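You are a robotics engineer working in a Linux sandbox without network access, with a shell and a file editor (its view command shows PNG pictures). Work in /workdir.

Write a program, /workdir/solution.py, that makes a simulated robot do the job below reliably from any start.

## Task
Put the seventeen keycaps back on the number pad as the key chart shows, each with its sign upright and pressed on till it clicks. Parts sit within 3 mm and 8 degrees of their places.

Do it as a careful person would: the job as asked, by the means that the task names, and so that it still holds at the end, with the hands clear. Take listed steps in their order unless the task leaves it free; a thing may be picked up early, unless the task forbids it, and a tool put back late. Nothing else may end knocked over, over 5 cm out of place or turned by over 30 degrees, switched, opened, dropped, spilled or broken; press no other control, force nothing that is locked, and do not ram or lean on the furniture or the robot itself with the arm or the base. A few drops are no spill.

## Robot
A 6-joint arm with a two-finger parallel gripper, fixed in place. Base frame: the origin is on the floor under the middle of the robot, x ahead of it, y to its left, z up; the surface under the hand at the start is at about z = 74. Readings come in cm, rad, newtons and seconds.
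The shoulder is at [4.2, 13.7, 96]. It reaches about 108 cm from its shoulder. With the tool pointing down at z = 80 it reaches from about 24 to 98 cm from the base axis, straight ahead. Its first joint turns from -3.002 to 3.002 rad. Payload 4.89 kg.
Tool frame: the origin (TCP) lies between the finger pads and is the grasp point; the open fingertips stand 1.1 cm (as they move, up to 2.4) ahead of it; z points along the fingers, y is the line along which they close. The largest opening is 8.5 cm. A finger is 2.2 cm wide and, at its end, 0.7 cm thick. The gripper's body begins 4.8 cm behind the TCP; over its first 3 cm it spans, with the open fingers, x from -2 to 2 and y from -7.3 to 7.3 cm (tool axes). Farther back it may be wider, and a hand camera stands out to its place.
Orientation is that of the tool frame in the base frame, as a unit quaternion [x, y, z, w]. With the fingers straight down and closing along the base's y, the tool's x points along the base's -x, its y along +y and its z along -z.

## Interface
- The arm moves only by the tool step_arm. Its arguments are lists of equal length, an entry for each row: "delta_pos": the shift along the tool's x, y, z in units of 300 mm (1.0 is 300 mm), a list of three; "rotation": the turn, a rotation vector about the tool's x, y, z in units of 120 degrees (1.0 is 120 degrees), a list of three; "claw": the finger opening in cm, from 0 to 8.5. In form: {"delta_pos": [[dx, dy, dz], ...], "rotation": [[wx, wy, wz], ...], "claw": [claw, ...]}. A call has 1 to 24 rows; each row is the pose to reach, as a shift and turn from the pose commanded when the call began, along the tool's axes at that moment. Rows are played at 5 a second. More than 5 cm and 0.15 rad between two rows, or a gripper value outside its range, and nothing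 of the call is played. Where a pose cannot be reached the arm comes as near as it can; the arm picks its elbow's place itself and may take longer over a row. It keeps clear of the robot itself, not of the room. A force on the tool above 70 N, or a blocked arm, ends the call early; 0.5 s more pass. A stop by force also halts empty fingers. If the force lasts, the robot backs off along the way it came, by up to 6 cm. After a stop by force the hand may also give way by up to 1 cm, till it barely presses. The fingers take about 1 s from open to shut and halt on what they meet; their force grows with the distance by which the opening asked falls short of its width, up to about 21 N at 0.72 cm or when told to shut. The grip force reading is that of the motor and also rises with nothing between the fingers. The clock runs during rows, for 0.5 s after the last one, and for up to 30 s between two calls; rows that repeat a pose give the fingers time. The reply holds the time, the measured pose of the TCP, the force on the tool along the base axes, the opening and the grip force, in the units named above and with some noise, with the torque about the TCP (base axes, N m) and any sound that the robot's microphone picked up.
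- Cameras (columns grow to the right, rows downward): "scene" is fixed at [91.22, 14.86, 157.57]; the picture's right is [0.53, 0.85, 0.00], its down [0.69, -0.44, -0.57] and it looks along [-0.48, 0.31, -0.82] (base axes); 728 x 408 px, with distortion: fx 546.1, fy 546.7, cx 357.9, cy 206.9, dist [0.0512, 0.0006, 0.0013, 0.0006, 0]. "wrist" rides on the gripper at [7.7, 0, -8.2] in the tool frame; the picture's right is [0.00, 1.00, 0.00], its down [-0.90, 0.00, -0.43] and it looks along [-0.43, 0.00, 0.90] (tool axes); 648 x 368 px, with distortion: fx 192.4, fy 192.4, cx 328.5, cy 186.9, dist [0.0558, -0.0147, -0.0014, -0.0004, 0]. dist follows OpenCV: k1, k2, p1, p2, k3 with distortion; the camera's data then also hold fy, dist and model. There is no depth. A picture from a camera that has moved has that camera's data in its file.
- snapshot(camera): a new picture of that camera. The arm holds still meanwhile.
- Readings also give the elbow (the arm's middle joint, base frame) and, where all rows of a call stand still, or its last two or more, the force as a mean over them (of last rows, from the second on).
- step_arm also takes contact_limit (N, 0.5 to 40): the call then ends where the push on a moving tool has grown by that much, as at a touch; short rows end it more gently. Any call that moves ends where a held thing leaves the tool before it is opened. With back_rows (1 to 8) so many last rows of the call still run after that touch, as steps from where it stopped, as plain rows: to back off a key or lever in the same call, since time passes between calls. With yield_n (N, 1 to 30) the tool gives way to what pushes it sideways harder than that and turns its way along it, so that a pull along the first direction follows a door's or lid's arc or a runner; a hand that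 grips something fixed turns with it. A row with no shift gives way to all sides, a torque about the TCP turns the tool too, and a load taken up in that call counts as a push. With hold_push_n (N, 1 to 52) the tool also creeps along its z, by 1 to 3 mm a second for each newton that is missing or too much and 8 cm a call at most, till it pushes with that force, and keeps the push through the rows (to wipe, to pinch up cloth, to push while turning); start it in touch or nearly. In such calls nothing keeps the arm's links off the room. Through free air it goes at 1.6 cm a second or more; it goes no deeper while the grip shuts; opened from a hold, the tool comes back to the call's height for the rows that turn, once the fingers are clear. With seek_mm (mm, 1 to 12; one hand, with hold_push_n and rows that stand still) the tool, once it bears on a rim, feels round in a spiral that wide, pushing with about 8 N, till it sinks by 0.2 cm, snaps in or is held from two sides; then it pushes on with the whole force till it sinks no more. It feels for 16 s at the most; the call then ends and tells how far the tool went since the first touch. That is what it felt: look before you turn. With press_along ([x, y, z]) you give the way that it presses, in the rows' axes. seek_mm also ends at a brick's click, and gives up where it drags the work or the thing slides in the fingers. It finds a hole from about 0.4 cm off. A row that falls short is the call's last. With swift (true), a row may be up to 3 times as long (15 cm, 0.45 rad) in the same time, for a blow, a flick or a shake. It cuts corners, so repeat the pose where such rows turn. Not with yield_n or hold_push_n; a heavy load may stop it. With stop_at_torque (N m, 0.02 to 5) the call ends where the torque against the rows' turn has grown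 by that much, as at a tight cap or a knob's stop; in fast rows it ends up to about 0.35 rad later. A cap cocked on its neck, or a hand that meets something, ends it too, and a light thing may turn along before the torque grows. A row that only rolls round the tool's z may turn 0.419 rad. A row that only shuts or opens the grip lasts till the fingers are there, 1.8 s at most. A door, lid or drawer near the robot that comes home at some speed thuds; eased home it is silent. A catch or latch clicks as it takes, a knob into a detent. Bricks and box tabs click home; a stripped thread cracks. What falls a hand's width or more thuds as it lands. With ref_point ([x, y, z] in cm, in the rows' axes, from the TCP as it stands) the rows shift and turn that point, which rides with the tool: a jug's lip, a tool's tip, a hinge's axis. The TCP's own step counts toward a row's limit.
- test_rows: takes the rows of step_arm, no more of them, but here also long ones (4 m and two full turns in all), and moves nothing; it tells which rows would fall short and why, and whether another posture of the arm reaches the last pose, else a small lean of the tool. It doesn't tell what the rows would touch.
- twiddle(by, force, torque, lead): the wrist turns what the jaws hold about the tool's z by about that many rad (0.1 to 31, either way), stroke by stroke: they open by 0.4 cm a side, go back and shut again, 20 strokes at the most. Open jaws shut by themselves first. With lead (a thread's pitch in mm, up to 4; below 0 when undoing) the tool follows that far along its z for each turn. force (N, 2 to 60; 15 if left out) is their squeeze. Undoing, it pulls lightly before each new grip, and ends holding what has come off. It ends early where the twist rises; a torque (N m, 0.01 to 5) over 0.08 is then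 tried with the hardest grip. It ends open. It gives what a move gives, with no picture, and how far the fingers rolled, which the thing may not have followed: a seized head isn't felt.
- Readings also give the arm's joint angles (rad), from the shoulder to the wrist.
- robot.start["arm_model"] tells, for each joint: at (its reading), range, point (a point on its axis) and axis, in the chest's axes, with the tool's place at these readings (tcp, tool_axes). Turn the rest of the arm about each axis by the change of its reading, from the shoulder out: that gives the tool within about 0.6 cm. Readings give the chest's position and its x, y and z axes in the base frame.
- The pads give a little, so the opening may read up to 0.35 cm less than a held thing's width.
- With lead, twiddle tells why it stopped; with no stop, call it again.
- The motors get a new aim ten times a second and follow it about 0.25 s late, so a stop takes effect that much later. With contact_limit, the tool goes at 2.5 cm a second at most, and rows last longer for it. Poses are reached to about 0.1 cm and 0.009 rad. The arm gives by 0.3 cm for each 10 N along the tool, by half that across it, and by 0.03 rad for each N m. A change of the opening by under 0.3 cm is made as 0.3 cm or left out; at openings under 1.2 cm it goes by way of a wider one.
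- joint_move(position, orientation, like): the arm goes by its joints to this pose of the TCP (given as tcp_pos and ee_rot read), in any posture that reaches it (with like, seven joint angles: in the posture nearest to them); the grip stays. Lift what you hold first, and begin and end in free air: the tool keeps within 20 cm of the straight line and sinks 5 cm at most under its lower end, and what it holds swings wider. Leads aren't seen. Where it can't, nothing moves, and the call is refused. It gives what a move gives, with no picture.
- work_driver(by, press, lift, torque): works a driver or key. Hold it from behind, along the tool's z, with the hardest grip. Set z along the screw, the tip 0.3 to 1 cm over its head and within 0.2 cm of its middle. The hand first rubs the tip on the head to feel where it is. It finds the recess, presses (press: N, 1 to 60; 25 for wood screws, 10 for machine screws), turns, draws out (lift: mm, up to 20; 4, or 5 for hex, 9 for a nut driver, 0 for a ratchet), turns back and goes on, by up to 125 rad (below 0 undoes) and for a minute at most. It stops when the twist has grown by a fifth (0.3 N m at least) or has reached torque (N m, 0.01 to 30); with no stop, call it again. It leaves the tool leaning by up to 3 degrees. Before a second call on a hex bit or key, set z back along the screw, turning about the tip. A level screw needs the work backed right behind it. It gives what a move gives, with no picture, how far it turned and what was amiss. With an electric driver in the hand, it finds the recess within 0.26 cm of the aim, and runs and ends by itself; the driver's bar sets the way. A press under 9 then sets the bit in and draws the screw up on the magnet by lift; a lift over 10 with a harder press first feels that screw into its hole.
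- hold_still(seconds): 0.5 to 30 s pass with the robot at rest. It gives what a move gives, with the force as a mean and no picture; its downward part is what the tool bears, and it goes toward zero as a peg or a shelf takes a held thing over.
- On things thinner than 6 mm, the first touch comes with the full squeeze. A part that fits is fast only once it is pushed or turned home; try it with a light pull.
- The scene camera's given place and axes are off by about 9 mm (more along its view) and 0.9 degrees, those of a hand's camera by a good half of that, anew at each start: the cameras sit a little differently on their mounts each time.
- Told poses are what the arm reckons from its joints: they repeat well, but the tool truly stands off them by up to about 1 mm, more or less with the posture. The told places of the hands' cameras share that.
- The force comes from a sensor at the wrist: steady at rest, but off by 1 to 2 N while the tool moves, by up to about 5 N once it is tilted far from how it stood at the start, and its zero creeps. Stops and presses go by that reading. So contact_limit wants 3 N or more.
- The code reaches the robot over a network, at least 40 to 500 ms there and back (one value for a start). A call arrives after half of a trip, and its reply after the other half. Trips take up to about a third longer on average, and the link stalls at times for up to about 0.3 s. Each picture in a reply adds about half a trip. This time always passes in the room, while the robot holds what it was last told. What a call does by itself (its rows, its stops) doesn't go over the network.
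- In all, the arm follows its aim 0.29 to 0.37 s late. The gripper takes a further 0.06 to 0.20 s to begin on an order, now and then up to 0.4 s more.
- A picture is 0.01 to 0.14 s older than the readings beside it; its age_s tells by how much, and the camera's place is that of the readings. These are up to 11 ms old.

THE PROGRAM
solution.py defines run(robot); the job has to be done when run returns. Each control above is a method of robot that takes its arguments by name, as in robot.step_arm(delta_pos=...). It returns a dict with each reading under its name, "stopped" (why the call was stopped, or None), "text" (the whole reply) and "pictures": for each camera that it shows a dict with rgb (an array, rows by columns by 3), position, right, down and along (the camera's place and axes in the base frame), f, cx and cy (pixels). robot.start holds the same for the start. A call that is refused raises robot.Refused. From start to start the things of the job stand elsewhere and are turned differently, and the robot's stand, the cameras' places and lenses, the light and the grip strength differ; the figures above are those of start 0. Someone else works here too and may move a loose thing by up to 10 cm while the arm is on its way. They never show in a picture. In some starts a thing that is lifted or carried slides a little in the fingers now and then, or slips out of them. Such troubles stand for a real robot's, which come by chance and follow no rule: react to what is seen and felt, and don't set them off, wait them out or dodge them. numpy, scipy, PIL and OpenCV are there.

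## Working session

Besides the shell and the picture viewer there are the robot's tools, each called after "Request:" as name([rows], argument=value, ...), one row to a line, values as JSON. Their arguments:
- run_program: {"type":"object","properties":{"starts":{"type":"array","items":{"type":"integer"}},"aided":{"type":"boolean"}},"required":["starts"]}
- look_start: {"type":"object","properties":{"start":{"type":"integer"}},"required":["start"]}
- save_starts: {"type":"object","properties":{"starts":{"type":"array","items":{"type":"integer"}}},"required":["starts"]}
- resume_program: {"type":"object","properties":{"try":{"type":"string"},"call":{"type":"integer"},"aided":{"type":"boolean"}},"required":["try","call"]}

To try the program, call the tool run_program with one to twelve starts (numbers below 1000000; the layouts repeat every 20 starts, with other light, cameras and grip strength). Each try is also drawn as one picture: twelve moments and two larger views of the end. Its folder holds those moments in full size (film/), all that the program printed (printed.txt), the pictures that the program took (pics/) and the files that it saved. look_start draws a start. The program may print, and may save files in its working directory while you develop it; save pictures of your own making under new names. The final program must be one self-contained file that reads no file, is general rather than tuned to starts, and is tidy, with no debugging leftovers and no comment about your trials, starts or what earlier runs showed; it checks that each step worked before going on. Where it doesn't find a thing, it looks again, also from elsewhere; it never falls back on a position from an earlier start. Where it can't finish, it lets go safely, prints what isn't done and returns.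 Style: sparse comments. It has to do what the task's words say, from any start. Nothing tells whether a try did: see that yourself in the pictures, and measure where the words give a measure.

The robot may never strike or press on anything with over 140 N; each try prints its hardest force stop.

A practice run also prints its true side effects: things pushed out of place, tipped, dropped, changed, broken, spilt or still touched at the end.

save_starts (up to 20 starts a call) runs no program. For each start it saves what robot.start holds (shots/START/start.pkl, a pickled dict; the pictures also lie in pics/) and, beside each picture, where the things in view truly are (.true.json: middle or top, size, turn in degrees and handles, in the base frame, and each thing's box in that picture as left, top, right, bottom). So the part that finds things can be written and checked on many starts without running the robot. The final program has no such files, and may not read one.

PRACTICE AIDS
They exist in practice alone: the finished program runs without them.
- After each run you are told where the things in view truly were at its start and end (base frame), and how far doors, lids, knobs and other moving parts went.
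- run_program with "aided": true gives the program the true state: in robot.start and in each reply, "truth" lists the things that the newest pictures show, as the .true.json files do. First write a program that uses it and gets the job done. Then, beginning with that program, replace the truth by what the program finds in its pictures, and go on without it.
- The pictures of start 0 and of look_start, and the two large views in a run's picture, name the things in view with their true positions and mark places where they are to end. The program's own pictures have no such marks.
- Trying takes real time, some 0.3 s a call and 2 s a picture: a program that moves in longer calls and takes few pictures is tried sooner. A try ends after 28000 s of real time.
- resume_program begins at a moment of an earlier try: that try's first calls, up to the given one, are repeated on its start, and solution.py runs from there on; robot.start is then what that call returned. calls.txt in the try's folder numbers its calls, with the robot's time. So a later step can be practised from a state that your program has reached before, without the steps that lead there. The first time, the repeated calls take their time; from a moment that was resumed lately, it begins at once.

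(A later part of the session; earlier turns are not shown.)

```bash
            cost = 0.3 * (grasp.width > 2) + 1.5 * (1 + R[2, 2]) + 0.5 * abs(grasp.shift)
            cost += 0 if direct else 3 + 4 * (0.75 - grasp.bite) + 0.3 * abs(grasp.lean)
            cost += 4 * sum(flat_distance(place, cap.p) < 0.6 and np.trace(other.T @ R) > 2.85 for place, other in self.failed_grasps)
            if R[2, 2] > -0.5 or cost >= best_cost:
                continue
            points, above = gripper_points(p, R, grasp.opening), self.hover(cap, grasp)
            room = min([block.gap(points) for block in blocks] + [points[:, 2].min() - floor])
            chart_room = min(self.chart.gap(points), self.chart_gap(*above))
            cost += 25 * max(0.1 - room, 0) + max(0.5 - room, 0) + 0.5 * max(3 - chart_room, 0) + 3 * grasp.landing()[1]
            if cost >= best_cost or chart_room < 0.4 or room < -0.4:
                continue
            here = self.arm.solve(p, R)
            if here is None or self.arm.solve(*above) is None:
                continue
            cost += 0.03 * abs(here[5] - self.arm.q[5])
            if direct:
                there = self.arm.solve(*grasp.tool(self.pad.cap(cap.key)))
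                cost += 3 if there is None else 0.1 * abs(there[5] - here[5])
            if cost < best_cost:
                best, best_cost = grasp, cost
        return best

    def holds(self):
        return self.holding is not None and -0.5 < self.arm.width - self.holding.width < 0.35

    def pick(self, cap, grasp):
        arm, (p, R) = self.arm, grasp.tool(cap)
        if self.travel(*self.hover(cap, grasp), grasp.opening) and arm.move(p, R, pace=0.5, contact_limit=TOUCH):
            arm.settle(p, R)
            arm.grip(0.0)
            self.holding = grasp
            if self.holds():
                return True
            self.holding = None
            arm.grip(grasp.opening)
        self.failed_grasps.append((cap.p, R))
        self.withdraw()
        return False

    def carry_height(self, p, R, least):
        """The lowest height of the tool at which the held cap passes over everything."""
        points = self.holding.outline(p, R)
        ground = np.where(self.pad.covers(points, 0.9), self.pad.p[2] + CLICKED_TOP, self.pad.p[2] + least)
        for lead in self.leads.values():
            near = np.linalg.norm((points - lead.middle)[:, :2], axis=1) < np.linalg.norm(HALF[lead.key]) + 0.9
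            ground[near] = np.maximum(ground[near], lead.outline()[:, 2].max())
        return p[2] + (ground + 0.45 - points[:, 2]).max()

    def carry(self, p, R):
        """Takes the held cap to above a pose, and keeps it low so that a slip does no harm."""
        arm = self.arm
        gap = min(0.8, self.chart_gap(arm.p, arm.R) - 0.2)
        for least in (0.0, FREE_AIR):
            for detour in (0, 3, 6, 10):
                stops = [(arm.p, arm.R), (arm.p - detour * heading(self.far), arm.R), (p, R)]
                poses = [pose for leg in zip(stops, stops[1:]) for pose in arm.path(*leg, 0.8)]
                rows = np.arange(len(poses))
                heights = (np.array([self.carry_height(*pose, least) for pose in poses]) - abs(rows[:, None] - rows)).max(1)
                poses = [(at_height(pose[0], z), pose[1]) for pose, z in zip(poses, heights)]
                if all(self.chart_gap(*pose) > gap for pose in poses):
                    break
            lifted = arm.move(at_height(arm.p, heights[0]), pace=0.5, contact_limit=15)
            if lifted and self.holds() and arm.follow(poses, contact_limit=6 if self.holding.fits_pad else 10):
                return self.holds()
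            if not self.holds():
                break
        return False

    def let_go(self):
        self.arm.grip(self.arm.width + 0.75)
        self.holding = None
        self.withdraw()

    def set_down(self, spots):
        """Lays the held cap on a free part of the board, as near upright as the grasp allows."""
        arm, grasp = self.arm, self.holding
        spots = sorted(spots, key=lambda spot: flat_distance(spot, arm.p) + 1.3 * flat_distance(spot, self.pad.p))
        for spot, change in itertools.product(spots, (0, 0.8, -0.8, 1.6, -1.6, 2.4, -2.4, 3.1)):
            R = hand(tilt_and_yaw(arm.R)[1] + change, grasp.landing()[0])
            p = spot - at_height(grasp.held(0 * UP, R).middle, grasp.outline(0 * UP, R)[:, 2].min())
            if self.holds() and self.allows(p, R) and self.carry(p, R):
                arm.move(p - 0.2 * UP, R, pace=0.15, contact_limit=TOUCH)
                if self.holds():
                    self.leads[grasp.key] = grasp.held(arm.p, arm.R)
                    self.let_go()
                    return

    def place(self):
        """Lowers the held cap's socket over its stem and lets it drop on; False if that fails."""
        arm, grasp = self.arm, self.holding
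        for _ in range(3):
            p, R = grasp.tool(self.pad.cap(grasp.key, RELEASE_TOP))
            if not self.allows(p, R) or not self.carry(p, R):
                return False
            if self.pad_stays(self.look()):
                break
            self.follow_pad()
        for offset in (0, 0.17, -0.17, 0.32, -0.32):
            aim = p + offset * R[:, 0]
            arm.move(aim + 1.05 * UP, R, contact_limit=TOUCH)
            arm.settle(aim + 1.05 * UP, R)
            arm.move(aim, R, pace=0.15, contact_limit=TOUCH)
            if not self.holds():
                break
            if arm.p[2] < p[2] + 0.42:
                self.let_go()
                return True
        return False

    def rests_on_stem(self, cap):
        meant = self.pad.cap(cap.key, RESTING_TOP)
        return (cap.score > 0.55 and flat_distance(cap.p, meant.p) < 0.22 and abs(cap.p[2] - meant.p[2]) < 0.3
                and cap.tilt < 0.2 and abs(wrap(cap.yaw - meant.yaw)) < 0.11)

    def press(self, key):
        """Presses a resting cap with the shut fingers till it clicks."""
        arm, p = self.arm, self.pad.spot(key, RESTING_TOP + tip_reach(0))
        hands = [hand(self.pad.yaw + side * math.pi / 2) for side in range(4) if HALF[key][side % 2] == HALF[key].max()]
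        R = max(hands, key=lambda R: R[:, 0] @ arm.R[:, 0] + 3 * self.allows(p, R))
        if not self.travel(self.raised(p, R), R, 0.0):
            return False
        arm.settle(self.raised(p, R), R)
        arm.heard = ""
        arm.move(p - 0.3 * UP, R, pace=0.15, contact_limit=TOUCH)
        for deeper in (0.5, 0.25, 0.25):
            if not arm.clicked and arm.p[2] < p[2] + 0.3:
                arm.move(at_height(p, arm.p[2] - deeper), R, pace=0.2)
        home = arm.clicked or arm.p[2] < p[2] - 0.7 * (RESTING_TOP - CLICKED_TOP)
        self.withdraw()
        return home

    def put_on(self, key):
        """One try at a key: each step is checked, and a cap that has gone astray is looked for."""
        lead = self.leads.pop(key)
        self.tries[key] += 1
        cap = self.examine(lead)
        if cap is None:
            return self.search_near(lead.p)
        key, self.leads[cap.key] = cap.key, cap
        if not self.rests_on_stem(cap):
            grasp = self.choose_grasp(cap)
            direct = grasp and grasp.fits_pad and cap.tilt < 1e-3
            spots = self.spots_on_board() if grasp and not direct else []
            if grasp is None or not self.pick(cap, grasp):
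                return
            del self.leads[key]
            if not (direct and self.place()):
                if self.holds():
                    self.set_down(spots or self.spots_on_board())
                if self.holds():
                    raise Stuck("there is no free place to set a keycap down")
                if self.holding:
                    place, self.holding = self.holding.held(self.arm.p, self.arm.R).p, None
                    self.withdraw(LOOK_HEIGHT)
                    self.search_near(place)
                return
            self.leads[key] = self.pad.cap(key, RESTING_TOP)
            if not self.rests_on_stem(fit_cap(self.leads[key], [self.look()], 0.01, 0.15)):
                return
        if self.press(key):
            self.seated.add(key)
            del self.leads[key]

    def review(self):
        """Looks over the pad; a key that is not seen in its place counts as missing again."""
        doubtful, self.arm.claw = set(self.seated), 0.0
        for change in (0, 1.6, -1.6):
            view = doubtful and self.look_from(self.pad.p + CLICKED_TOP * UP, 13 * UP, self.far + change)
            if view and not self.pad_stays(view):
                self.follow_pad()
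            elif view:
                doubtful = {key for key in doubtful if not self.rests_on_stem(fit_cap(self.pad.cap(key), [view], 0.01, 0.05))}
        self.seated -= doubtful

    def work(self):
        for _ in range(3):
            self.find_pad()
            if self.calibrate_camera():
                break
        else:
            raise Stuck("the hand's camera could not be calibrated on the pad")
        self.locate_chart()
        for sweep in range(5):
            self.survey(sweep)
            while due := [lead for lead in self.leads.values() if self.tries[lead.key] < 7 + 2 * sweep]:
                self.put_on(min(due, key=lambda lead: (self.tries[lead.key] // 5, flat_distance(lead.p, self.pad.p))).key)
            self.review()
            if not self.missing:
                return

    def finish(self):
        arm = self.arm
        if self.holds():
            arm.move(at_height(arm.p, self.pad.p[2]), pace=0.5, contact_limit=TOUCH)
            self.let_go()
        arm.move(at_height(arm.p, max(arm.p[2], TABLE_Z + 18)))
        arm.grip(8.5)


def run(robot):
    job = Job(robot)
    try:
        job.work()
    except (Stuck, robot.Refused) as trouble:
        print("Stopped:", trouble)
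    job.finish()
    if job.missing:
        print("Not on the pad:", ", ".join(KEYS[key] for key in job.missing))
    else:
        print("All seventeen keycaps are on the pad and pressed home.")
E
rm src/h_job.py
python3 - <<'E'
s=open('/workdir/src/b_arm.py').read()
s=s.replace('''    def bearing(self''','''    @property
    def clicked(self):
        return "snap" in self.heard or "click" in self.heard

    def bearing(self''')
open('/workdir/src/b_arm.py','w').write(s)
s=open('/workdir/dev/z_debug.py').read()
s=s.replace("(KEYS[x.key], x.p, np.degrees(x.tilt)","((KEYS+['under','underw'])[x.key], x.p, np.degrees(x.tilt)")
s=s.replace("'<G %s side %d lean %.2f>' % (KEYS[x.key], x.side, x.lean)","'<G %s w %.1f lean %.2f bite %.2f shift %.1f land %s>' % (KEYS[x.key], x.width, x.lean, x.bite, x.shift, _show(x.landing()))")
s=s.replace("put_on search_near'","put_on search_near circle review scan_pad read_unread'")
s=s.replace("_trace(Pad, 'sighted', False)","_trace(Job, 'pad_stays', False); _trace(Job, 'carry', False)").replace("('examine',))","('examine', 'circle'))")
s=s.replace("def _logged_pick(self, cap):\n    LOG['key'] = cap.key\n    return _pick(self, cap)\nJob.pick = _logged_pick",
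"""_put_on = Job.put_on
def _limited(self, key):
    LOG['key'] = key; LOG['puts'] = LOG.get('puts', 0) + 1
    if LOG['puts'] > 45: raise Stuck('dev limit')
    return _put_on(self, key)
Job.put_on = _limited""")
s=s.replace("def _logged_look(self):\n","def _logged_look(self):\n    if LOG.get('t', 0) > 2600: raise Stuck('dev time limit')\n")
s=s.replace("""near = min(LOG['truth'], key=lambda t: np.linalg.norm(np.array(t['centre']) - self.arm.p + 3 * UP) if _stack[-1] == 'examine' else not t['name'].startswith(_names[LOG['key']]))""","""near = min(LOG['truth'], key=lambda t: not t['name'].startswith(_names[LOG.get('key', 0)]))""")
s=s.replace("('place', 'put_on', 'examine'):","('place', 'put_on', 'examine', 'circle', 'search_near'):")
s=s.replace("l.strip().startswith(n + ' ')","(l.strip() + ' ').startswith(n + ' ')").replace("'follow_pad', 'survey')","'circle', 'follow_pad', 'survey')")
open('/workdir/dev/z_debug.py','w').write(s)
E
dev/build.sh dev
cat > dev/t18.py <<'E'
exec(open('/workdir/dev/rl.py').read())
for name,I in (('010_start0',(86,100,137,157,370,379,550)),('010_start5',(25,45,49,342,385)),('010_start11',range(10,19))):
    r=Run(name)
    for i in I:
        v=r.view(i); pad=Pad(*r.meta[i]['pad']); out=[]
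        for st,p in blobs(v,pad.p[2]+1.2):
            t=min(r.meta[i]['truth'],key=lambda t:flat_distance(t['centre'],p)); d=flat_distance(t['centre'],p)
            out.append('%.2f %s'%(st,t['name'][:4]+'/%d/%.1f'%(t['tilt'],d) if d<2.5 and 'keycap' in t['name'] else 'pad' if pad.covers(p,.5) else ((p-pad.p)@pad.R)[:2].round()))
        print(name[4:],i,'; '.join(out))
E
python3 dev/t18.py | cut -c1-330
```

```text
3416
1513 solution.py
start0 86 0.49 nine/0/1.6; 0.45 two /0/0.5; 0.42 [14. -1.]; 0.41 seve/0/0.6; 0.40 six /0/0.1; 0.35 minu/0/0.3; 0.33 lock/0/0.2; 0.33 slas/0/0.2; 0.32 star/0/0.4; 0.29 pad; 0.28 four/0/0.2; 0.18 [20. 14.]; 0.17 [22.  9.]; 0.15 [23. -3.]; 0.15 [38.  9.]; 0.12 one /21/1.2; 0.12 pad; 0.11 pad; 0.08 [-5.  0.]; 0.08 [36.  4.]; 0.07 [3
start0 100 0.48 nine/0/1.9; 0.42 eigh/0/0.1; 0.41 two /0/0.2; 0.41 thre/20/0.2; 0.40 five/95/0.1; 0.33 minu/0/0.2; 0.33 star/0/0.1; 0.28 slas/0/0.5; 0.24 pad; 0.24 pad; 0.23 pad; 0.23 lock/0/0.2; 0.22 [-26.   6.]; 0.20 one /21/1.8; 0.19 pad; 0.17 [-31.   9.]; 0.11 [-29.   3.]; 0.11 [-29.   8.]; 0.10 [-36.   3.]; 0.09 [-22.  -8.]
start0 137 0.48 ente/0/1.0; 0.46 nine/0/0.9; 0.45 four/0/0.5; 0.43 seve/0/0.0; 0.41 zero/95/0.8; 0.39 six /0/0.1; 0.34 star/0/0.3; 0.34 slas/0/0.1; 0.27 plus/95/0.2; 0.24 pad; 0.17 [18. 15.]; 0.16 eigh/0/1.0; 0.14 [-6. 21.]; 0.11 [10. 15.]; 0.10 [21.  3.]; 0.09 [34.  6.]; 0.08 [-13.  15.]; 0.07 [26. 10.]
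start0 157 0.47 nine/0/0.3; 0.47 thre/0/0.5; 0.44 one /0/0.7; 0.42 [14. -1.]; 0.38 zero/95/0.8; 0.32 plus/95/0.2; 0.28 lock/0/0.1; 0.27 pad; 0.26 seve/0/0.5; 0.24 slas/180/0.2; 0.17 [-4. 20.]; 0.17 [-2. 16.]; 0.16 [-3. 28.]; 0.16 [ 8. 16.]; 0.15 [ 0. 28.]; 0.15 [-11.  24.]; 0.14 [-8. 16.]; 0.13 [-10.  21.]; 0.13 [-5. 24.]; 0.12 
start0 370 0.48 ente/0/0.6; 0.46 [-8.  3.]; 0.39 five/95/1.0; 0.33 minu/0/1.5; 0.29 lock/95/0.2; 0.25 slas/180/0.1; 0.22 [ 19. -10.]; 0.22 thre/0/0.5; 0.22 seve/0/1.5; 0.21 one /0/1.1; 0.10 [21.  8.]; 0.09 [21.  4.]; 0.07 [22. -2.]; 0.07 [30. -7.]; 0.06 [25. 10.]
start0 379 0.48 ente/37/0.2; 0.44 [-9.  3.]; 0.40 zero/95/0.7; 0.33 minu/0/1.0; 0.31 one /0/0.2; 0.30 thre/0/0.3; 0.26 seve/0/0.6; 0.22 [-21.   4.]; 0.18 [-23.  12.]; 0.17 [-2. 16.]; 0.15 [-6. 20.]; 0.15 [-17.  16.]; 0.14 [-13.  14.]; 0.10 [-10.  22.]; 0.10 [18. -9.]; 0.10 [-15.  20.]; 0.09 [21.  3.]; 0.07 [22. -2.]; 0.06 [25. -
start0 550 0.35 [-22. -37.]; 0.34 [-25. -37.]; 0.32 [-31. -37.]; 0.31 [-13. -45.]; 0.31 [-15. -37.]; 0.29 [-14. -68.]; 0.23 [-13. -50.]; 0.21 [-24. -43.]; 0.17 [-30. -42.]; 0.17 [-22. -49.]; 0.15 [-12. -61.]; 0.13 [-18. -66.]; 0.13 [-31. -54.]; 0.13 [-21. -45.]; 0.12 [-17. -43.]; 0.12 [-19. -43.]; 0.08 [-19. -23.]; 0.05 [-21. -5
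start5 25 0.46 zero/0/0.8; 0.42 five/0/0.3; 0.41 thre/0/0.1; 0.41 nine/0/0.2; 0.40 lock/41/0.3; 0.38 one /15/0.6; 0.33 plus/0/0.3; 0.29 [ 2. 28.]; 0.25 [ 6. 24.]; 0.24 pad; 0.19 [ 5. 18.]; 0.17 pad; 0.16 pad; 0.16 [-6. 27.]; 0.13 [-20. -11.]; 0.13 [-1. 20.]; 0.11 [-13.  21.]; 0.11 [-0. 17.]; 0.11 [-7. 21.]; 0.10 [-6. 15.]; 0.09 
start5 45 0.45 lock/54/0.9; 0.45 zero/0/0.3; 0.43 ente/0/0.4; 0.42 five/0/0.1; 0.42 thre/0/0.0; 0.40 six /0/0.2; 0.27 one /15/0.4; 0.25 star/0/0.3; 0.25 nine/0/0.6; 0.24 pad; 0.23 pad; 0.22 two /0/0.6; 0.22 eigh/21/0.7; 0.21 pad; 0.20 pad; 0.20 [17. 18.]; 0.20 pad; 0.20 pad; 0.15 [21. 15.]; 0.11 [-20. -11.]; 0.07 [-21.  -0.]; 0.
start5 49 0.47 lock/54/0.7; 0.44 zero/0/0.7; 0.43 nine/0/0.2; 0.39 one /15/0.3; 0.38 thre/0/0.1; 0.38 plus/0/0.7; 0.34 seve/95/0.2; 0.24 pad; 0.22 pad; 0.20 pad; 0.18 pad; 0.18 [-1. 27.]; 0.17 pad; 0.17 [-1. 20.]; 0.15 pad; 0.14 eigh/21/1.9; 0.13 eigh/21/2.0; 0.12 [ 4. 24.]; 0.12 [ 5. 18.]; 0.11 [-9. 18.]; 0.11 [-9. 16.]; 0.10 [
start5 342 0.44 ente/0/0.4; 0.40 thre/0/0.5; 0.36 nine/95/0.5; 0.28 pad; 0.21 slas/180/0.1; 0.16 [-0. 25.]; 0.13 [-10.  20.]; 0.13 eigh/20/1.3; 0.12 [-5. 20.]; 0.11 [ 5. 24.]; 0.10 [ 3. 21.]; 0.09 [-5. 25.]; 0.09 [20. -6.]; 0.06 [23. -2.]
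start5 385 0.46 four/0/0.5; 0.45 two /143/1.3; 0.43 seve/95/0.1; 0.43 five/59/1.7; 0.40 six /95/0.3; 0.39 plus/180/0.3; 0.26 [-20.   9.]; 0.18 [-24.  14.]; 0.16 [-21.  19.]; 0.15 [-3. 20.]; 0.14 pad; 0.14 [-9. 20.]; 0.10 [-17.  18.]; 0.10 [-15.  21.]
start11 10 0.44 thre/0/0.3; 0.35 lock/19/0.3; 0.29 five/0/1.1; 0.13 seve/0/1.2; 0.11 slas/0/1.1; 0.11 [-20. -11.]; 0.10 [-21. -24.]; 0.09 [-21. -22.]; 0.09 [-21. -17.]; 0.06 [-28. -13.]; 0.04 [-27. -25.]
start11 11 0.45 thre/0/0.4; 0.44 six /0/0.2; 0.44 one /0/0.2; 0.41 two /14/0.5; 0.36 lock/19/0.3; 0.34 [14. -2.]; 0.21 five/0/1.0; 0.18 plus/0/1.8; 0.15 seve/0/2.4; 0.12 slas/0/1.0; 0.11 [-18. -11.]; 0.11 [ 25. -13.]; 0.10 [ 18. -15.]; 0.10 [ 18. -18.]; 0.10 [ 19. -11.]; 0.06 [-21.  -7.]; 0.05 [ 18. -24.]; 0.04 [-18. -24.]
start11 12 0.46 six /0/0.4; 0.45 one /0/0.1; 0.44 two /14/0.3; 0.32 minu/0/0.3; 0.14 [ 20. -11.]; 0.09 [ 20. -15.]; 0.08 four/0/1.0; 0.08 [ 49. -17.]; 0.07 [39. -3.]; 0.07 [36. -4.]; 0.06 [ 33. -25.]; 0.06 [ 20. -25.]; 0.05 [ 35. -16.]; 0.05 [ 41. -16.]; 0.05 [ 28. -22.]; 0.05 [ 24. -24.]; 0.05 [ 27. -19.]; 0.05 [37. -9.]; 0.05 
start11 13 0.49 ente/0/0.5; 0.44 [14. -1.]; 0.43 one /0/0.3; 0.43 six /0/0.2; 0.43 two /14/0.2; 0.36 minu/0/0.2; 0.35 five/0/0.2; 0.25 pad; 0.24 pad; 0.17 [ 20. -12.]; 0.15 [32.  4.]; 0.14 star/0/0.6; 0.12 [40. 10.]; 0.12 [34. -0.]; 0.10 four/0/0.2; 0.09 [38. -1.]; 0.08 [22. -4.]; 0.08 [37. -7.]; 0.07 [33. -8.]; 0.06 [30. -7.]; 
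start11 14 0.48 zero/0/0.6; 0.45 [14. -1.]; 0.45 ente/0/0.2; 0.43 thre/0/0.3; 0.42 plus/0/0.6; 0.42 six /0/0.2; 0.42 one /0/0.3; 0.42 two /14/0.7; 0.42 five/0/0.2; 0.38 nine/0/0.7; 0.35 minu/0/0.2; 0.34 lock/19/0.4; 0.23 [-19. -11.]; 0.19 pad; 0.19 [-21.   6.]; 0.19 slas/0/2.5; 0.18 pad; 0.18 pad; 0.17 pad; 0.12 pad; 0.12 pad; 0
start11 15 0.47 zero/0/1.0; 0.43 thre/0/0.3; 0.40 nine/0/0.6; 0.37 five/0/0.8; 0.37 plus/0/0.7; 0.35 lock/19/0.3; 0.26 pad; 0.25 pad; 0.21 pad; 0.18 [-44.   3.]; 0.18 [-42.   9.]; 0.17 [-40.   3.]; 0.17 [-21. -11.]; 0.16 [-37.   3.]; 0.15 [-23.   1.]; 0.13 [-35.  10.]; 0.13 [-28.   5.]; 0.13 [-28.   2.]; 0.12 slas/0/1.1; 0.11 [-
start11 16 0.47 zero/0/0.4; 0.43 thre/0/0.2; 0.42 plus/0/0.2; 0.34 [-20.  -9.]; 0.32 lock/19/0.6; 0.25 [-20.  18.]; 0.21 pad; 0.20 [-23.   5.]; 0.17 [-23.  -5.]; 0.14 pad; 0.13 [-30.  11.]; 0.13 [-27.   3.]; 0.12 [-27.  24.]; 0.12 [-25.  21.]; 0.12 [-20.  24.]; 0.12 [-25.  13.]; 0.11 [-38.  24.]; 0.11 [-28.  14.]; 0.10 [-15.  17
start11 17 0.48 zero/0/0.3; 0.47 ente/0/0.4; 0.44 nine/0/0.2; 0.38 plus/0/1.0; 0.27 [-21.  10.]; 0.25 pad; 0.21 [22.  2.]; 0.19 [-25.   8.]; 0.18 [-22.   2.]; 0.18 [-25.  12.]; 0.16 [-25.   4.]; 0.15 [16. 16.]; 0.15 [20. 16.]; 0.15 [ 1. 16.]; 0.14 eigh/0/1.3; 0.14 [25. 13.]; 0.13 [-21.  18.]; 0.13 pad; 0.12 [10. 17.]; 0.12 pad; 
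start11 18 0.47 ente/0/0.4; 0.33 eigh/0/0.2; 0.26 pad; 0.23 pad; 0.18 [41. 14.]; 0.17 star/0/0.8; 0.13 [40.  2.]; 0.13 [23.  1.]; 0.12 [40.  5.]; 0.10 [39. 24.]; 0.10 [40. 22.]; 0.09 [34.  2.]; 0.09 [ 2. 17.]; 0.09 [ 0. 15.]; 0.09 [25. 16.]; 0.09 [20. 17.]; 0.09 [12. 16.]; 0.08 [22.  7.]; 0.08 [16. 15.]; 0.08 [ 6. 17.]; 0.08 [28
```

```bash
cd /workdir && ls && wc -l src/*.py dev/z_debug.py && cat dev/build.sh && cat src/a_head.py src/b_arm.py
```

```text
dev
pics
runs
shots
solution.py
src
start0
v
   62 src/a_head.py
  120 src/b_arm.py
  116 src/c_view.py
   99 src/d_pad.py
   34 src/e_signs.py
  280 src/f_caps.py
  116 src/g_room.py
   55 src/h_grasp.py
  553 src/i_job.py
   77 dev/z_debug.py
 1512 total
#!/bin/bash
cd /workdir
cat src/*.py > solution.py
if [ "$1" != final ]; then echo "EXTRA_TRACE = '$2'.split()" >> solution.py; cat dev/z_debug.py >> solution.py; fi
python3 -c "import solution" && wc -l solution.py
"""Puts the seventeen keycaps back on the number pad. Lengths are in cm, angles in rad."""
import base64
import itertools
import math

import cv2
import numpy as np
from scipy.optimize import least_squares, minimize
from scipy.spatial.transform import Rotation

UP = np.array([0.0, 0.0, 1.0])
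TABLE_Z = 74.0


def turn(rotvec):
    return cv2.Rodrigues(np.asarray(rotvec, float))[0]


def rotvec_of(R):
    return Rotation.from_matrix(R).as_rotvec()


def spin(angle):
    return turn(UP * angle)


def heading(angle):
    return np.array([math.cos(angle), math.sin(angle), 0.0])


def wrap(angle):
    return (angle + math.pi) % (2 * math.pi) - math.pi


def unit(v):
    return v / max(np.linalg.norm(v), 1e-9)


def at_height(p, z):
    return np.array([p[0], p[1], z])


def flat_distance(a, b):
    return math.hypot(a[0] - b[0], a[1] - b[1])


def tilt_of(axis):
    """The rotation vector that takes the vertical to this axis."""
    across = np.cross(UP, axis)
    return unit(across) * math.atan2(np.linalg.norm(across), axis[2])


def hand(yaw, lean=0.0):
    """Fingers down, the camera facing along yaw; a positive lean points the fingers ahead."""
    return spin(yaw) @ turn([0, -lean, 0]) @ np.diag([-1.0, 1.0, -1.0])


def tilt_and_yaw(R):
    tilt = tilt_of(-R[:, 2])
    x = turn(-tilt) @ R[:, 0]
    return tilt, math.atan2(-x[1], -x[0])


class Arm:
    """Moves the tool to poses in the base frame and knows what the joints allow."""

    def __init__(self, robot):
        self.robot = robot
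        self.reading = robot.start
        self.claw = min(8.5, robot.start["grip_width"])
        self.heard = ""
        model = robot.start["arm_model"]
        self.used = [i for i, axis in enumerate(model["axis"]) if any(axis)]
        chest, axes = np.array(robot.start["chest position"]), np.array(robot.start["chest axes"])
        self.q0 = np.array(model["at"])[self.used]
        self.limits = np.array(model["range"])[self.used]
        self.points = np.array(model["point"])[self.used] @ axes + chest
        self.axes = np.array(model["axis"])[self.used] @ axes
        self.p0 = np.array(model["tcp"]) @ axes + chest
        self.R0 = (np.array(model["tool_axes"]) @ axes).T

    @property
    def p(self):
        return np.array(self.reading["tcp_pos"], float)

    @property
    def R(self):
        return Rotation.from_quat(self.reading["ee_rot"]).as_matrix()

    @property
    def q(self):
        return np.array(self.reading["joint angles"])[self.used]

    @property
    def width(self):
        return self.reading["grip_width"]

    @property
    def clicked(self):
        return "snap" in self.heard or "click" in self.heard

    def bearing(self, p):
        return math.atan2(p[1] - self.points[0][1], p[0] - self.points[0][0])

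    def forward(self, q):
        R, t, points, axes = np.eye(3), np.zeros(3), [], []
        for point, axis, angle in zip(self.points, self.axes, q - self.q0):
            points.append(R @ point + t)
            axes.append(R @ axis)
            step = turn(axis * angle)
            R, t = R @ step, t + R @ (point - step @ point)
        p = R @ self.p0 + t
        return p, R @ self.R0, np.vstack([np.cross(axes, p - np.array(points)).T, 30 * np.array(axes).T])

    def solve(self, p, R):
        """The joint angles for a pose, or None where it is not comfortably in reach."""
        q = self.q0.copy()
        q[0] += wrap(self.bearing(p) - self.bearing(self.p0))
        q[5] += q[0] - self.q0[0] - tilt_and_yaw(R)[1] + tilt_and_yaw(self.R0)[1]
        for _ in range(25):
            now_p, now_R, J = self.forward(q)
            error = np.r_[p - now_p, 30 * rotvec_of(R @ now_R.T)]
            if np.linalg.norm(error) < 0.03:
                q[5] = wrap(q[5])
                margin = np.array([0.08, 0.08, 0.3, 0.08, 0.08, 0.08])
                inside = (q > self.limits[:, 0] + margin) & (q < self.limits[:, 1] - margin)
                return q if inside.all() and abs(math.sin(q[4])) > 0.3 else None
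            step = J.T @ np.linalg.solve(J @ J.T + 0.5 * np.eye(6), error)
            q += step * min(1.0, 0.4 / np.abs(step).max())
        return None

    def play(self, poses, **options):
        """Plays (position, orientation) rows; True if all of them ran."""
        p, R = self.p, self.R
        self.reading = self.robot.step_arm(
            delta_pos=[(R.T @ (to_p - p) / 30).tolist() for to_p, _ in poses],
            rotation=[(rotvec_of(R.T @ to_R) / math.radians(120)).tolist() for _, to_R in poses],
            claw=[float(self.claw)] * len(poses), **options)
        self.heard += " ".join(line for line in self.reading["text"].splitlines() if line.startswith("heard"))
        return not self.reading["stopped"]

    def path(self, start, end, pace=4.0):
        """The rows of a straight move that turns the wrist the way round that its range allows."""
        (tilt0, yaw0), (tilt1, yaw1) = tilt_and_yaw(start[1]), tilt_and_yaw(end[1])
        swing = wrap(yaw1 - yaw0)
        if abs(swing) > 0.05:
            q0 = self.q if np.array_equal(start[0], self.p) else self.solve(*start)
            q1 = self.solve(*end)
            if q0 is not None and q1 is not None:
                swing += 2 * math.pi * round((q1[0] - q0[0] - q1[5] + q0[5] - swing) / (2 * math.pi))
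        angle = abs(swing) + np.linalg.norm(tilt1 - tilt0)
        count = max(1, math.ceil(np.linalg.norm(end[0] - start[0]) / pace), math.ceil(angle / 0.12))
        return [(start[0] + s * (end[0] - start[0]), turn(tilt0 + s * (tilt1 - tilt0)) @ hand(yaw0 + s * swing))
                for s in np.arange(1, count + 1) / count]

    def follow(self, poses, **options):
        poses = poses + poses[-1:]
        size = math.ceil(len(poses) / math.ceil(len(poses) / 22))
        for i in range(0, len(poses), size):
            p, R = poses[i]
            astray = np.linalg.norm(p - self.p) > 4.9 or np.linalg.norm(rotvec_of(self.R.T @ R)) > 0.148
            if astray or not self.play(poses[i:i + size], **options):
                return False
        return True

    def move(self, p, R=None, claw=None, pace=4.0, **options):
        self.claw = self.claw if claw is None else claw
        return self.follow(self.path((self.p, self.R), (p, self.R if R is None else R), pace), **options)

    def settle(self, p, R, tolerance=0.05):
        """Trims away what a move has left of its error."""
        for _ in range(3):
            if np.linalg.norm(self.p - p) < tolerance and np.linalg.norm(rotvec_of(self.R.T @ R)) < 0.008:
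                break
            if not self.move(p, R):
                return False
        return True

    def grip(self, claw):
        self.claw = claw
        return self.play([(self.p, self.R)] * 4)
```

```bash
cd /workdir && cat src/c_view.py src/d_pad.py && cut -c1-200 src/e_signs.py | head -40
```

```text
class View:
    """A picture with its camera. mount is the camera's offset from the anchor and its extra turn."""

    def __init__(self, picture, anchor=None, mount=None):
        self.rgb = np.asarray(picture["rgb"], np.float32)
        self.grey = blur(self.rgb @ np.float32([0.6, 0.4, 0.0]), 0.6)
        self.K = np.array([[picture["f"], 0, picture["cx"]], [0, picture.get("fy", picture["f"]), picture["cy"]], [0, 0, 1]])
        self.dist = np.array(picture.get("dist", np.zeros(5)), float)
        self.anchor = np.array(picture["position"] if anchor is None else anchor, float)
        u, _, vt = np.linalg.svd(np.array([picture["right"], picture["down"], picture["along"]], float).T)
        self.told_R = u @ vt
        self.clear = np.ones(self.grey.shape, np.uint8)
        self.told_mount = np.r_[self.told_R.T @ (picture["position"] - self.anchor), 0, 0, 0]
        self.remount(self.told_mount if mount is None else mount)

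    def remount(self, mount):
        self.p = self.anchor + self.told_R @ mount[:3]
        self.R = self.told_R @ turn(mount[3:])

    def project(self, points):
        c = (np.asarray(points, float) - self.p) @ self.R
        depth = np.maximum(c[..., 2], 1e-3)
        x, y = c[..., 0] / depth, c[..., 1] / depth
        k1, k2, p1, p2, k3 = self.dist[:5]
        r2 = np.minimum(x * x + y * y, 3.6)
        radial = 1 + r2 * (k1 + r2 * (k2 + r2 * k3))
        x, y = (x * radial + 2 * p1 * x * y + p2 * (r2 + 2 * x * x),
                y * radial + 2 * p2 * x * y + p1 * (r2 + 2 * y * y))
        return np.stack([self.K[0, 0] * x + self.K[0, 2], self.K[1, 1] * y + self.K[1, 2]], -1)

    def rays(self, pixels):
        xy = cv2.undistortPoints(np.asarray(pixels, float).reshape(-1, 1, 2), self.K, self.dist).reshape(-1, 2)
        return np.c_[xy, np.ones(len(xy))] @ self.R.T

    def on_level(self, pixels, z):
        rays = self.rays(pixels)
        return self.p + rays * ((z - self.p[2]) / np.minimum(rays[:, 2], -1e-3))[:, None]

    def sample(self, image, points):
        """The image's values where a grid of points appears."""
        uv = np.clip(self.project(points), -9, 9999).astype(np.float32)
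        return cv2.remap(image, uv[..., 0], uv[..., 1], cv2.INTER_LINEAR)

    def sees(self, points):
        u, v = np.moveaxis(np.rint(np.clip(self.project(points), -9, 9999)).astype(int), -1, 0)
        rows, columns = self.clear.shape
        inside = (u > 1) & (u < columns - 2) & (v > 1) & (v < rows - 2)
        return inside & (self.clear[np.clip(v, 0, rows - 1), np.clip(u, 0, columns - 1)] > 0)

    def hide(self, corners):
        """Marks the outline of a convex body as not to be looked at."""
        pixels = np.rint(np.clip(self.project(corners), -3000, 3000)).astype(np.int32)
        cv2.fillConvexPoly(self.clear, cv2.convexHull(pixels), 0)

    def hide_gripper(self, p, R, width):
        tip = tip_reach(width)
        for side in (-1, 1):
            inner = side * (width / 2 + 0.02)
            pad = box((-1.15, 1.15), (inner, inner + side * 0.85), (tip + 0.05, tip - 3.8))
            link = box((-1.45, 1.45), (inner + side * 0.3, inner + side * 3.0), (tip - 3.4, -6.0))
            knuckle = box((-2.1, 2.1), (side * 0.6, side * 7.6), (-4.6, -6.0))
            self.hide(p + np.vstack([pad, box((-1.0, 1.0), (inner + side * 1.8,), (tip - 2.0,))]) @ R.T)
            self.hide(p + np.vstack([link, knuckle]) @ R.T)
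        self.hide(p + box((-2.0, 3.2), (-4, 4), (-4.6, -6.0)) @ R.T)


def tip_reach(width):
    """How far the fingertips stand ahead of the TCP at an opening."""
    return float(np.interp(width, [0, 1.6, 3, 4.5, 6, 7.5, 8.5], [2.4, 2.4, 2.32, 2.17, 1.9, 1.5, 1.1]))


def box(x, y, z):
    return np.array([[i, j, k] for i in x for j in y for k in z], float)


def level_grid(middle, reach, step, z):
    steps = np.arange(-reach, reach + step / 2, step)
    x, y = np.meshgrid(middle[0] + steps, middle[1] + steps)
    return np.stack([x, y, np.full(x.shape, z)], -1)


def blur(image, sigma):
    return cv2.GaussianBlur(image, (0, 0), sigma)


def peaks(score, radius, least):
    """Rows and columns of the local maxima, the highest first."""
    top = cv2.dilate(score, cv2.getStructuringElement(cv2.MORPH_ELLIPSE, (2 * radius + 1,) * 2))
    rows, columns = np.nonzero((score >= top) & (score > least))
    order = np.argsort(-score[rows, columns])
    return list(zip(rows[order], columns[order]))



class Block:
    """A box that the hand keeps off."""

    def __init__(self, p, R, half):
        self.p, self.R, self.half = p, R, np.array(half, float)

    def gap(self, points):
        outside = abs((points - self.p) @ self.R) - self.half
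        return float((np.linalg.norm(np.maximum(outside, 0), axis=1) + np.minimum(outside.max(1), 0)).min())


def gripper_points(p, R, width):
    """Points on the outside of the fingers, the gripper's body, the camera and the wrist."""
    tip, inner, across = tip_reach(width), width / 2, np.linspace(-1.1, 1.1, 9)
    parts = [box(across, (inner, inner + 0.35, inner + 0.7), (tip,))]
    parts += [box(across, (inner, inner + 0.7 + 0.25 * back), (tip - back,)) for back in (0.5, 1, 1.5, 2, 3)]
    parts += [box((-1.5, 0, 1.5), (inner + 2.4,), (tip - 4,)), box((-2, 0, 2), (inner + 3.8,), (-3.2,)),
              box((-2, 2), (3, 7.3), (-4.8, -7.8)), box((5, 10), (0, 4), (-7, -11)),
              box((-5.5, 0, 5.5), (0, 5.5), (-11, -16, -22, -28))]
    half = np.vstack(parts)
    return p + np.vstack([half, half * [1, -1, 1]]) @ R.T

PITCH = 1.905
# Column and row of each key's middle on the chart, counted from its far left.
LAYOUT = {
    "Num Lock": (0, 0), "/": (1, 0), "*": (2, 0), "-": (3, 0),
    "7": (0, 1), "8": (1, 1), "9": (2, 1), "+": (3, 1.5),
    "4": (0, 2), "5": (1, 2), "6": (2, 2),
    "1": (0, 3), "2": (1, 3), "3": (2, 3), "Enter": (3, 3.5),
    "0": (0.5, 4), ".": (2, 4),
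}
KEYS = list(LAYOUT)
SPOTS = np.array([[(c - 1.5) * PITCH, (2 - r) * PITCH, 0.0] for c, r in LAYOUT.values()])


def stems_in(view, z):
    """The places at height z, and the pixels, of small red things on a dark ground."""
    red = view.rgb[..., 0] - view.rgb[..., 1:].max(-1)
    size = 0.2 * view.K[0, 0] / (view.p[2] - z)
    blob = blur(red, 0.6 * size) - blur(red, 2 * size)
    ground = blur(view.rgb[..., 1], 1.2 * size)
    reach = int(2 * size + 1.5)
    grid = np.mgrid[-reach:reach + 1, -reach:reach + 1][::-1].reshape(2, -1).T
    soft = blur(red, 0.25 * size)
    found = []
    for v, u in peaks(blob / (ground + 12) * view.clear, int(2.5 * size) + 1, 0.09)[:60]:
        patch = soft[max(v - reach, 0):v + reach + 1, max(u - reach, 0):u + reach + 1].ravel()
        if len(patch) == len(grid):
            floor = np.median(patch)
            weight = np.maximum(patch - floor - 0.35 * (patch.max() - floor), 0)
            found.append((u, v) + weight @ grid / max(weight.sum(), 1e-6))
    pixels = np.array(found).reshape(-1, 2)
    return view.on_level(pixels, z) if found else np.zeros((0, 3)), pixels


def fit_plane_motion(local, seen, weights=None):
    """The shift and turn that lay local points on seen ones."""
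    w = np.ones(len(local)) if weights is None else weights
    a, b = local - np.average(local, 0, w), seen - np.average(seen, 0, w)
    yaw = math.atan2(w @ (a[:, 0] * b[:, 1] - a[:, 1] * b[:, 0]), w @ (a[:, 0] * b[:, 0] + a[:, 1] * b[:, 1]))
    return np.average(seen - local @ spin(yaw).T, 0, w), yaw


def match_stems(points, keys, stretch=0.0):
    """Lays the pattern of these keys' stems on points; gives the place, the turn and the matched pairs."""
    keys = np.array(keys)
    if min(len(points), len(keys)) < 6:
        return None
    z, pattern = points[:, 0] + 1j * points[:, 1], SPOTS[keys, 0] + 1j * SPOTS[keys, 1]
    steps, own_steps, best = z[None] - z[:, None], pattern[None] - pattern[:, None], (np.inf, None)
    for a in range(min(len(keys), 10)):
        b = abs(abs(own_steps[a]) - 2 * PITCH).argmin()
        turns = steps / (own_steps[a, b] + 1e-9)
        i, j = np.nonzero(abs(abs(turns) - 1) < 0.07 + stretch)
        if len(i):
            gaps = abs((z[i, None] + own_steps[a] * turns[i, j, None])[..., None] - z)
            cost = np.minimum(gaps.min(-1), 0.6).sum(-1)
            best = min(best, (cost.min(), gaps[cost.argmin()]), key=lambda pair: pair[0])
    matched = [] if best[1] is None else np.nonzero(best[1].min(1) < 0.45)[0]
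    if len(matched) < 0.75 * len(keys):
        return None
    seen = best[1].argmin(1)[matched]
    return (*fit_plane_motion(SPOTS[keys[matched]], points[seen]), keys[matched], seen)


def calibrate(sightings, middle, yaw):
    """Solves for the camera's mount and the pad's place from (view, keys, pixels)."""
    told = sightings[0][0].told_mount

    def residuals(x):
        stems = SPOTS @ spin(x[8]).T + [x[6], x[7], middle[2]]
        errors = []
        for view, keys, pixels in sightings:
            view.remount(x[:6])
            errors.append((view.project(stems[keys]) - pixels).ravel())
        return np.concatenate(errors + [(x[:3] - told[:3]) / 2])

    fit = least_squares(residuals, np.r_[told, middle[:2], yaw], loss="soft_l1", f_scale=0.4)
    error = np.median(np.abs(residuals(fit.x)))
    return fit.x[:6], at_height(fit.x[6:8], middle[2]), fit.x[8], error


def pad_guesses(view):
    """Places where a dark thing with red specks lies on a teal board, the likeliest first."""
    step = 0.5
    grid = level_grid((0, 0), 115, step, TABLE_Z + 2)
    seen = view.sees(grid) & (view.p[2] - TABLE_Z > 0.4 * np.linalg.norm(grid - view.p, axis=-1))
    rgb = view.sample(view.rgb, grid) + 6
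    teal = np.clip(np.minimum(rgb[..., 1] / rgb[..., 0] - 1, 3 * (rgb[..., 1] / rgb[..., 2] - 0.75)), 0, 0.3)
    y, x = np.mgrid[-22:23, -22:23] * step
    disc, ring = np.hypot(x, y) < 3.5, (np.hypot(x, y) > 7) & (np.hypot(x, y) < 11)

    def mean(image, kernel):
        return cv2.filter2D(np.float32(image * seen), -1, np.float32(kernel / kernel.sum()))

    shade = np.log(rgb[..., 1])
    darker = mean(shade, ring) / np.maximum(mean(1.0, ring), 0.3) - mean(shade, disc)
    score = np.maximum(mean(teal, ring) - mean(teal, disc), 0) * np.clip(darker, 0, 1.2) * (mean(1.0, disc) > 0.9)
    return [(score[at], grid[at]) for at in peaks(score, 16, 0.03)[:3]]


# The ink of the seventeen signs, in the order of KEYS: a PNG strip at 20 pixels a cm.
SIGN_STRIP = """
iVBORw0KGgoAAAANSUhEUgAAAdwAAAAcCAAAAADuV1EpAAAJx0lEQVRo3u1aLXcjOxLV2w0xLGpYNFA0UHRh/wX/Bc9PGNNlazqw6UDRgaKBRQOLGu4t
te30R8npzsnsO7v7+pz3JjNKS/V561apQ/jr+Z99/lj/q5G1qLtCrLL1YI50+7EUb0sOIo3jiFS1tS+F8kiHEPLy1Ygd6w9a3PNspaV6DJrVFxOHaVuH
sN1og9mk6Lpfflq9LXWxNMzGBz1vFTQe+fqTnhbbUkpQQkt2zIY1OFByFl/KJCdpHxpJZHncIUEMuFB7xxfcmSzSe8pz1zGCU92lZM4tfXbX7LTcb7Qa
4TjIks/lq53LnP0FCKsWiJvkvIUtk+O/7sBwQYRVz94ajoLzz36+cKC2bWBT8qFncJCTn3xMEBHvLWOG4iFS4zQ+doRIYcM7d82ykE/bvJsOUQpxF77p
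Fzu3gYWxM9VhgPMm75bTNemjk0kpyjkHuDEt8hN5hCSCmzrpt2JaSjU/XXG+SfMlyn3o0lIUy/iiyd8xJiqnQscUuwUa2JZn4WNM5bwtcaOcMh0hTL/S
ucwiSCDRD50rjYzGWhcKbXLuNZ7xsmM01Fv8azYMcqomDBOUOXql7pEM8cA9J7+oNos4J4aTrP472uv5HKPvXNizh4A5MjuWLH0fhJl4XWW/F9xQetuT
4krnIgnKSWP8KPG44dxyjp1Vq6Jh+8MdOXX1qiJ5vrIYgxyioBbq1oh23HPuD424rfp5puWoFn3Fi30wDeXGaX1uposClWTQbfQb6aiKZNdrzHsl0MgU
1gXRvyqTnrA/xZhhFeaikQDpEFiIZ+yJuJEVWqKtaPmEb4Fr6hAVLcxdDol9XngN8Xm1Q6BYGURFM8uVvMRXbRARFFQ+GuV3yI8RGISFeqzpkc5DoJDb
YtT3jGePKxIzKoNqxELWQwyZE2g429/GCHPTfZ1zja0nqVVCkMAldpmiSORZ4KHF0FYl60FhiyzoBt9j06ivuK/m4oU26m0CTet7J6vRYkjtaWheqa9Z
FKOHb/B9k2SS9XkwXTz1TiRFg17pGwTug+ANJfuQBTolU4GAjEpH7lM0sI/HAjj9Tv3kLH1wKirINKaNUElJk0qEBNbeKNIMlRsFATDZI5JoqRmPxPIa
FEgjbjdgsWn9jgNsRZCBIFTk829LZ1Wn+MLOKADUou7ITNC42C1DFEGKTIO19by56Bw6Ln5EAQxIprFLQBxQNzlrB8aRQRCQHrSechkHVxmHZ2XL0EvH
lh2eJcnxN0VJknBark66DrdjiMkdYEDNLoA0xXRc9julJ7TVlsBz/1Xj0yEO4LtkqH6nao+cgoFn+Y4clSVDE7Bel7l/1MofOpA/v3/UDDoFLJGxFGJB
bf/DqRbeFty6mi+mzgJxHJ5PFTJBIqX6j5s7UJvJyfW/RWXRJUma4ai4w52Y+Ay1mVO3BLW+8grp2K9kCipaXBgUSkbOQwpzQBC5TsrYi0Ert5oTM20d
06Smby2ekNeHcNJxsw10vNUxJGFeuFZv+aI+3Ro4wqTm1jjSUEvvkBB2xqziAiA20mE5fxB0ccooJoNOszfAktgpyMYr0MjrFnkIlfp7JWFAr2/ZYWgt
YvRxyrR822nvDymG0lH6NGb8YvUG9FIsSoW6zIeQ88ToUievQ+e2pguEczN+vwCY5IxEIrG4Ri2QGZfhbcZcYxBmbTbXbToIf5f67qZgQx5cY1QXlRzN
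IIpdLfNLedDsMGmgrb5FXur5pP5SvI9cadQ7VXTEv8OjGeB8olruJghjpR8p6uqekxHJce14GhC1QtoAZ/bXssBZK7mfaWQfzjNDY88CJWIlMSLLQhZR
nEB9W871Y1BONT35mGDXebEONmnIKNcOkkjhmNCWxeDQfRp4BS07crJpGPqa4NwdKCgOnEdpmoF673xrL+vwQgF/PqCEksvAy+nAmsck5Wk1rOkX+7Y9
FkH3YI0ATC7LRmnIJDDYPvtERRrevXlelwGTYxePh2DUdLEmfQSQ2wRvSQ/ikSFNiP8C1s1JLfoyHiYm8q3MZUw2dWXbcxNH0x7O7eAKlxrCIjzlwX9f
ue/Li/ZvX+vbfdq9+spd5LLj52d67X8szrzobs+8e/t59sV5/fUIrncv9JYXL+pr2O32hLB3pnpvuseze/3nz8tCg3887y/hEgjLv2ZLkS+XXX0uP9+W
W9L+eb97O/+4bKMxsgNK/Ppx9l+7vOlkYe19bkKqfHXqona0oJ6szVU/CRnJovLJIgEo9Ag6cW2rpXUHAET0Lp3f58pzPL9NcOrNnnpbAgrL9pGtHVnW
pvvqy3oKXw7L/9cPhd9v0ArLtJ+eEy/LtL9cvlAxINnuE/uxER8duPuFnt/+XO+8MD3T3SzcySqNUtzXly6Xl7jf5l9Or20UROUIl5n7/ja8Re9TJKqX
eL/zsWs3vs2Gr3xz3Yto8yPBxQZOAD7+zYI+dm53zT0zG9k1wDpYDWqDY5QBvNClLTrgHaq+sbHkfEYTubuNZCOP2fLgVfA7Bee3aWS9Ifp9ZqkdBCWj
qfWiI9sHU2tulaRoAodOpQYEx8KlrDvxQb9ED/rz2m3XikSLzn3oxWzm12tH0yOovaUUMtW5R/FX2Fx4A5lBB8i5HHTJ3bPQIfV20yROKwRTaf06iS13
37Wn+acGo3s4k9IGfvchz8hF/P69i1YjvZ/KncYSteA4u1tMMaL3Kfe8vs0MdLCr5BEdwgvoPN9ZDI1naO5QcRgbjMd2+Dm/dy52G01X6jOYKY+H3zMT
ju/okvVVLJAf/p3c2ac0b37KaOZKJSEcroaxmaeOcnMaP3PayKXvohI86V1AptLBh/09lMZ9blG7hbDrkfFIdwnSxaOLC+V5FhTvs5M6NQ1UJ6UytGYj
umZXoGG4ZLqSzdHJiKtUkwQNZv2wSSdO8s8bsGKSURQeBEVo6zC+wdU6CK68HbR/Ym2K8/lYGU2qAcx0myZPwQDBVDNF761rWSAOor10mt2JIEeh0cT2
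acniyMZe77KaNDTGlxGkaW4bxvSZaDx6TYJQvf6nu8zyPjUIrT3Vhh5IFNISbQiJ4j1aLG0oXNybyXQEPpkvjtf6tn7hwfyznFrnDT2cRDsP0Zh5CtmZ
VkzbgC2p8z7TFAu2LDx1LkW7KUhq32EkEkXy3guB5gcjk/yo4W7PebFKgAlTFL0s/hhl7oM9yxWqhi9tAO1lpL19CEMN535OTv+L6tGE8Xq9ggpYP7dd
tWetlUL1AqTero777lJoxXie2YaX84sd/HOvUcYLf1zLI2xGNlolSwsgZvzMF9P/GZYa6QpyqCF/piCRrtdnbDgLJ23QIa2fRIxpocB54Cn1w/TZhmRw
baRYSiz/xSMJCn89q/qCfwPZRnjp/ITX1wAAAABJRU5ErkJggg==
"""
```

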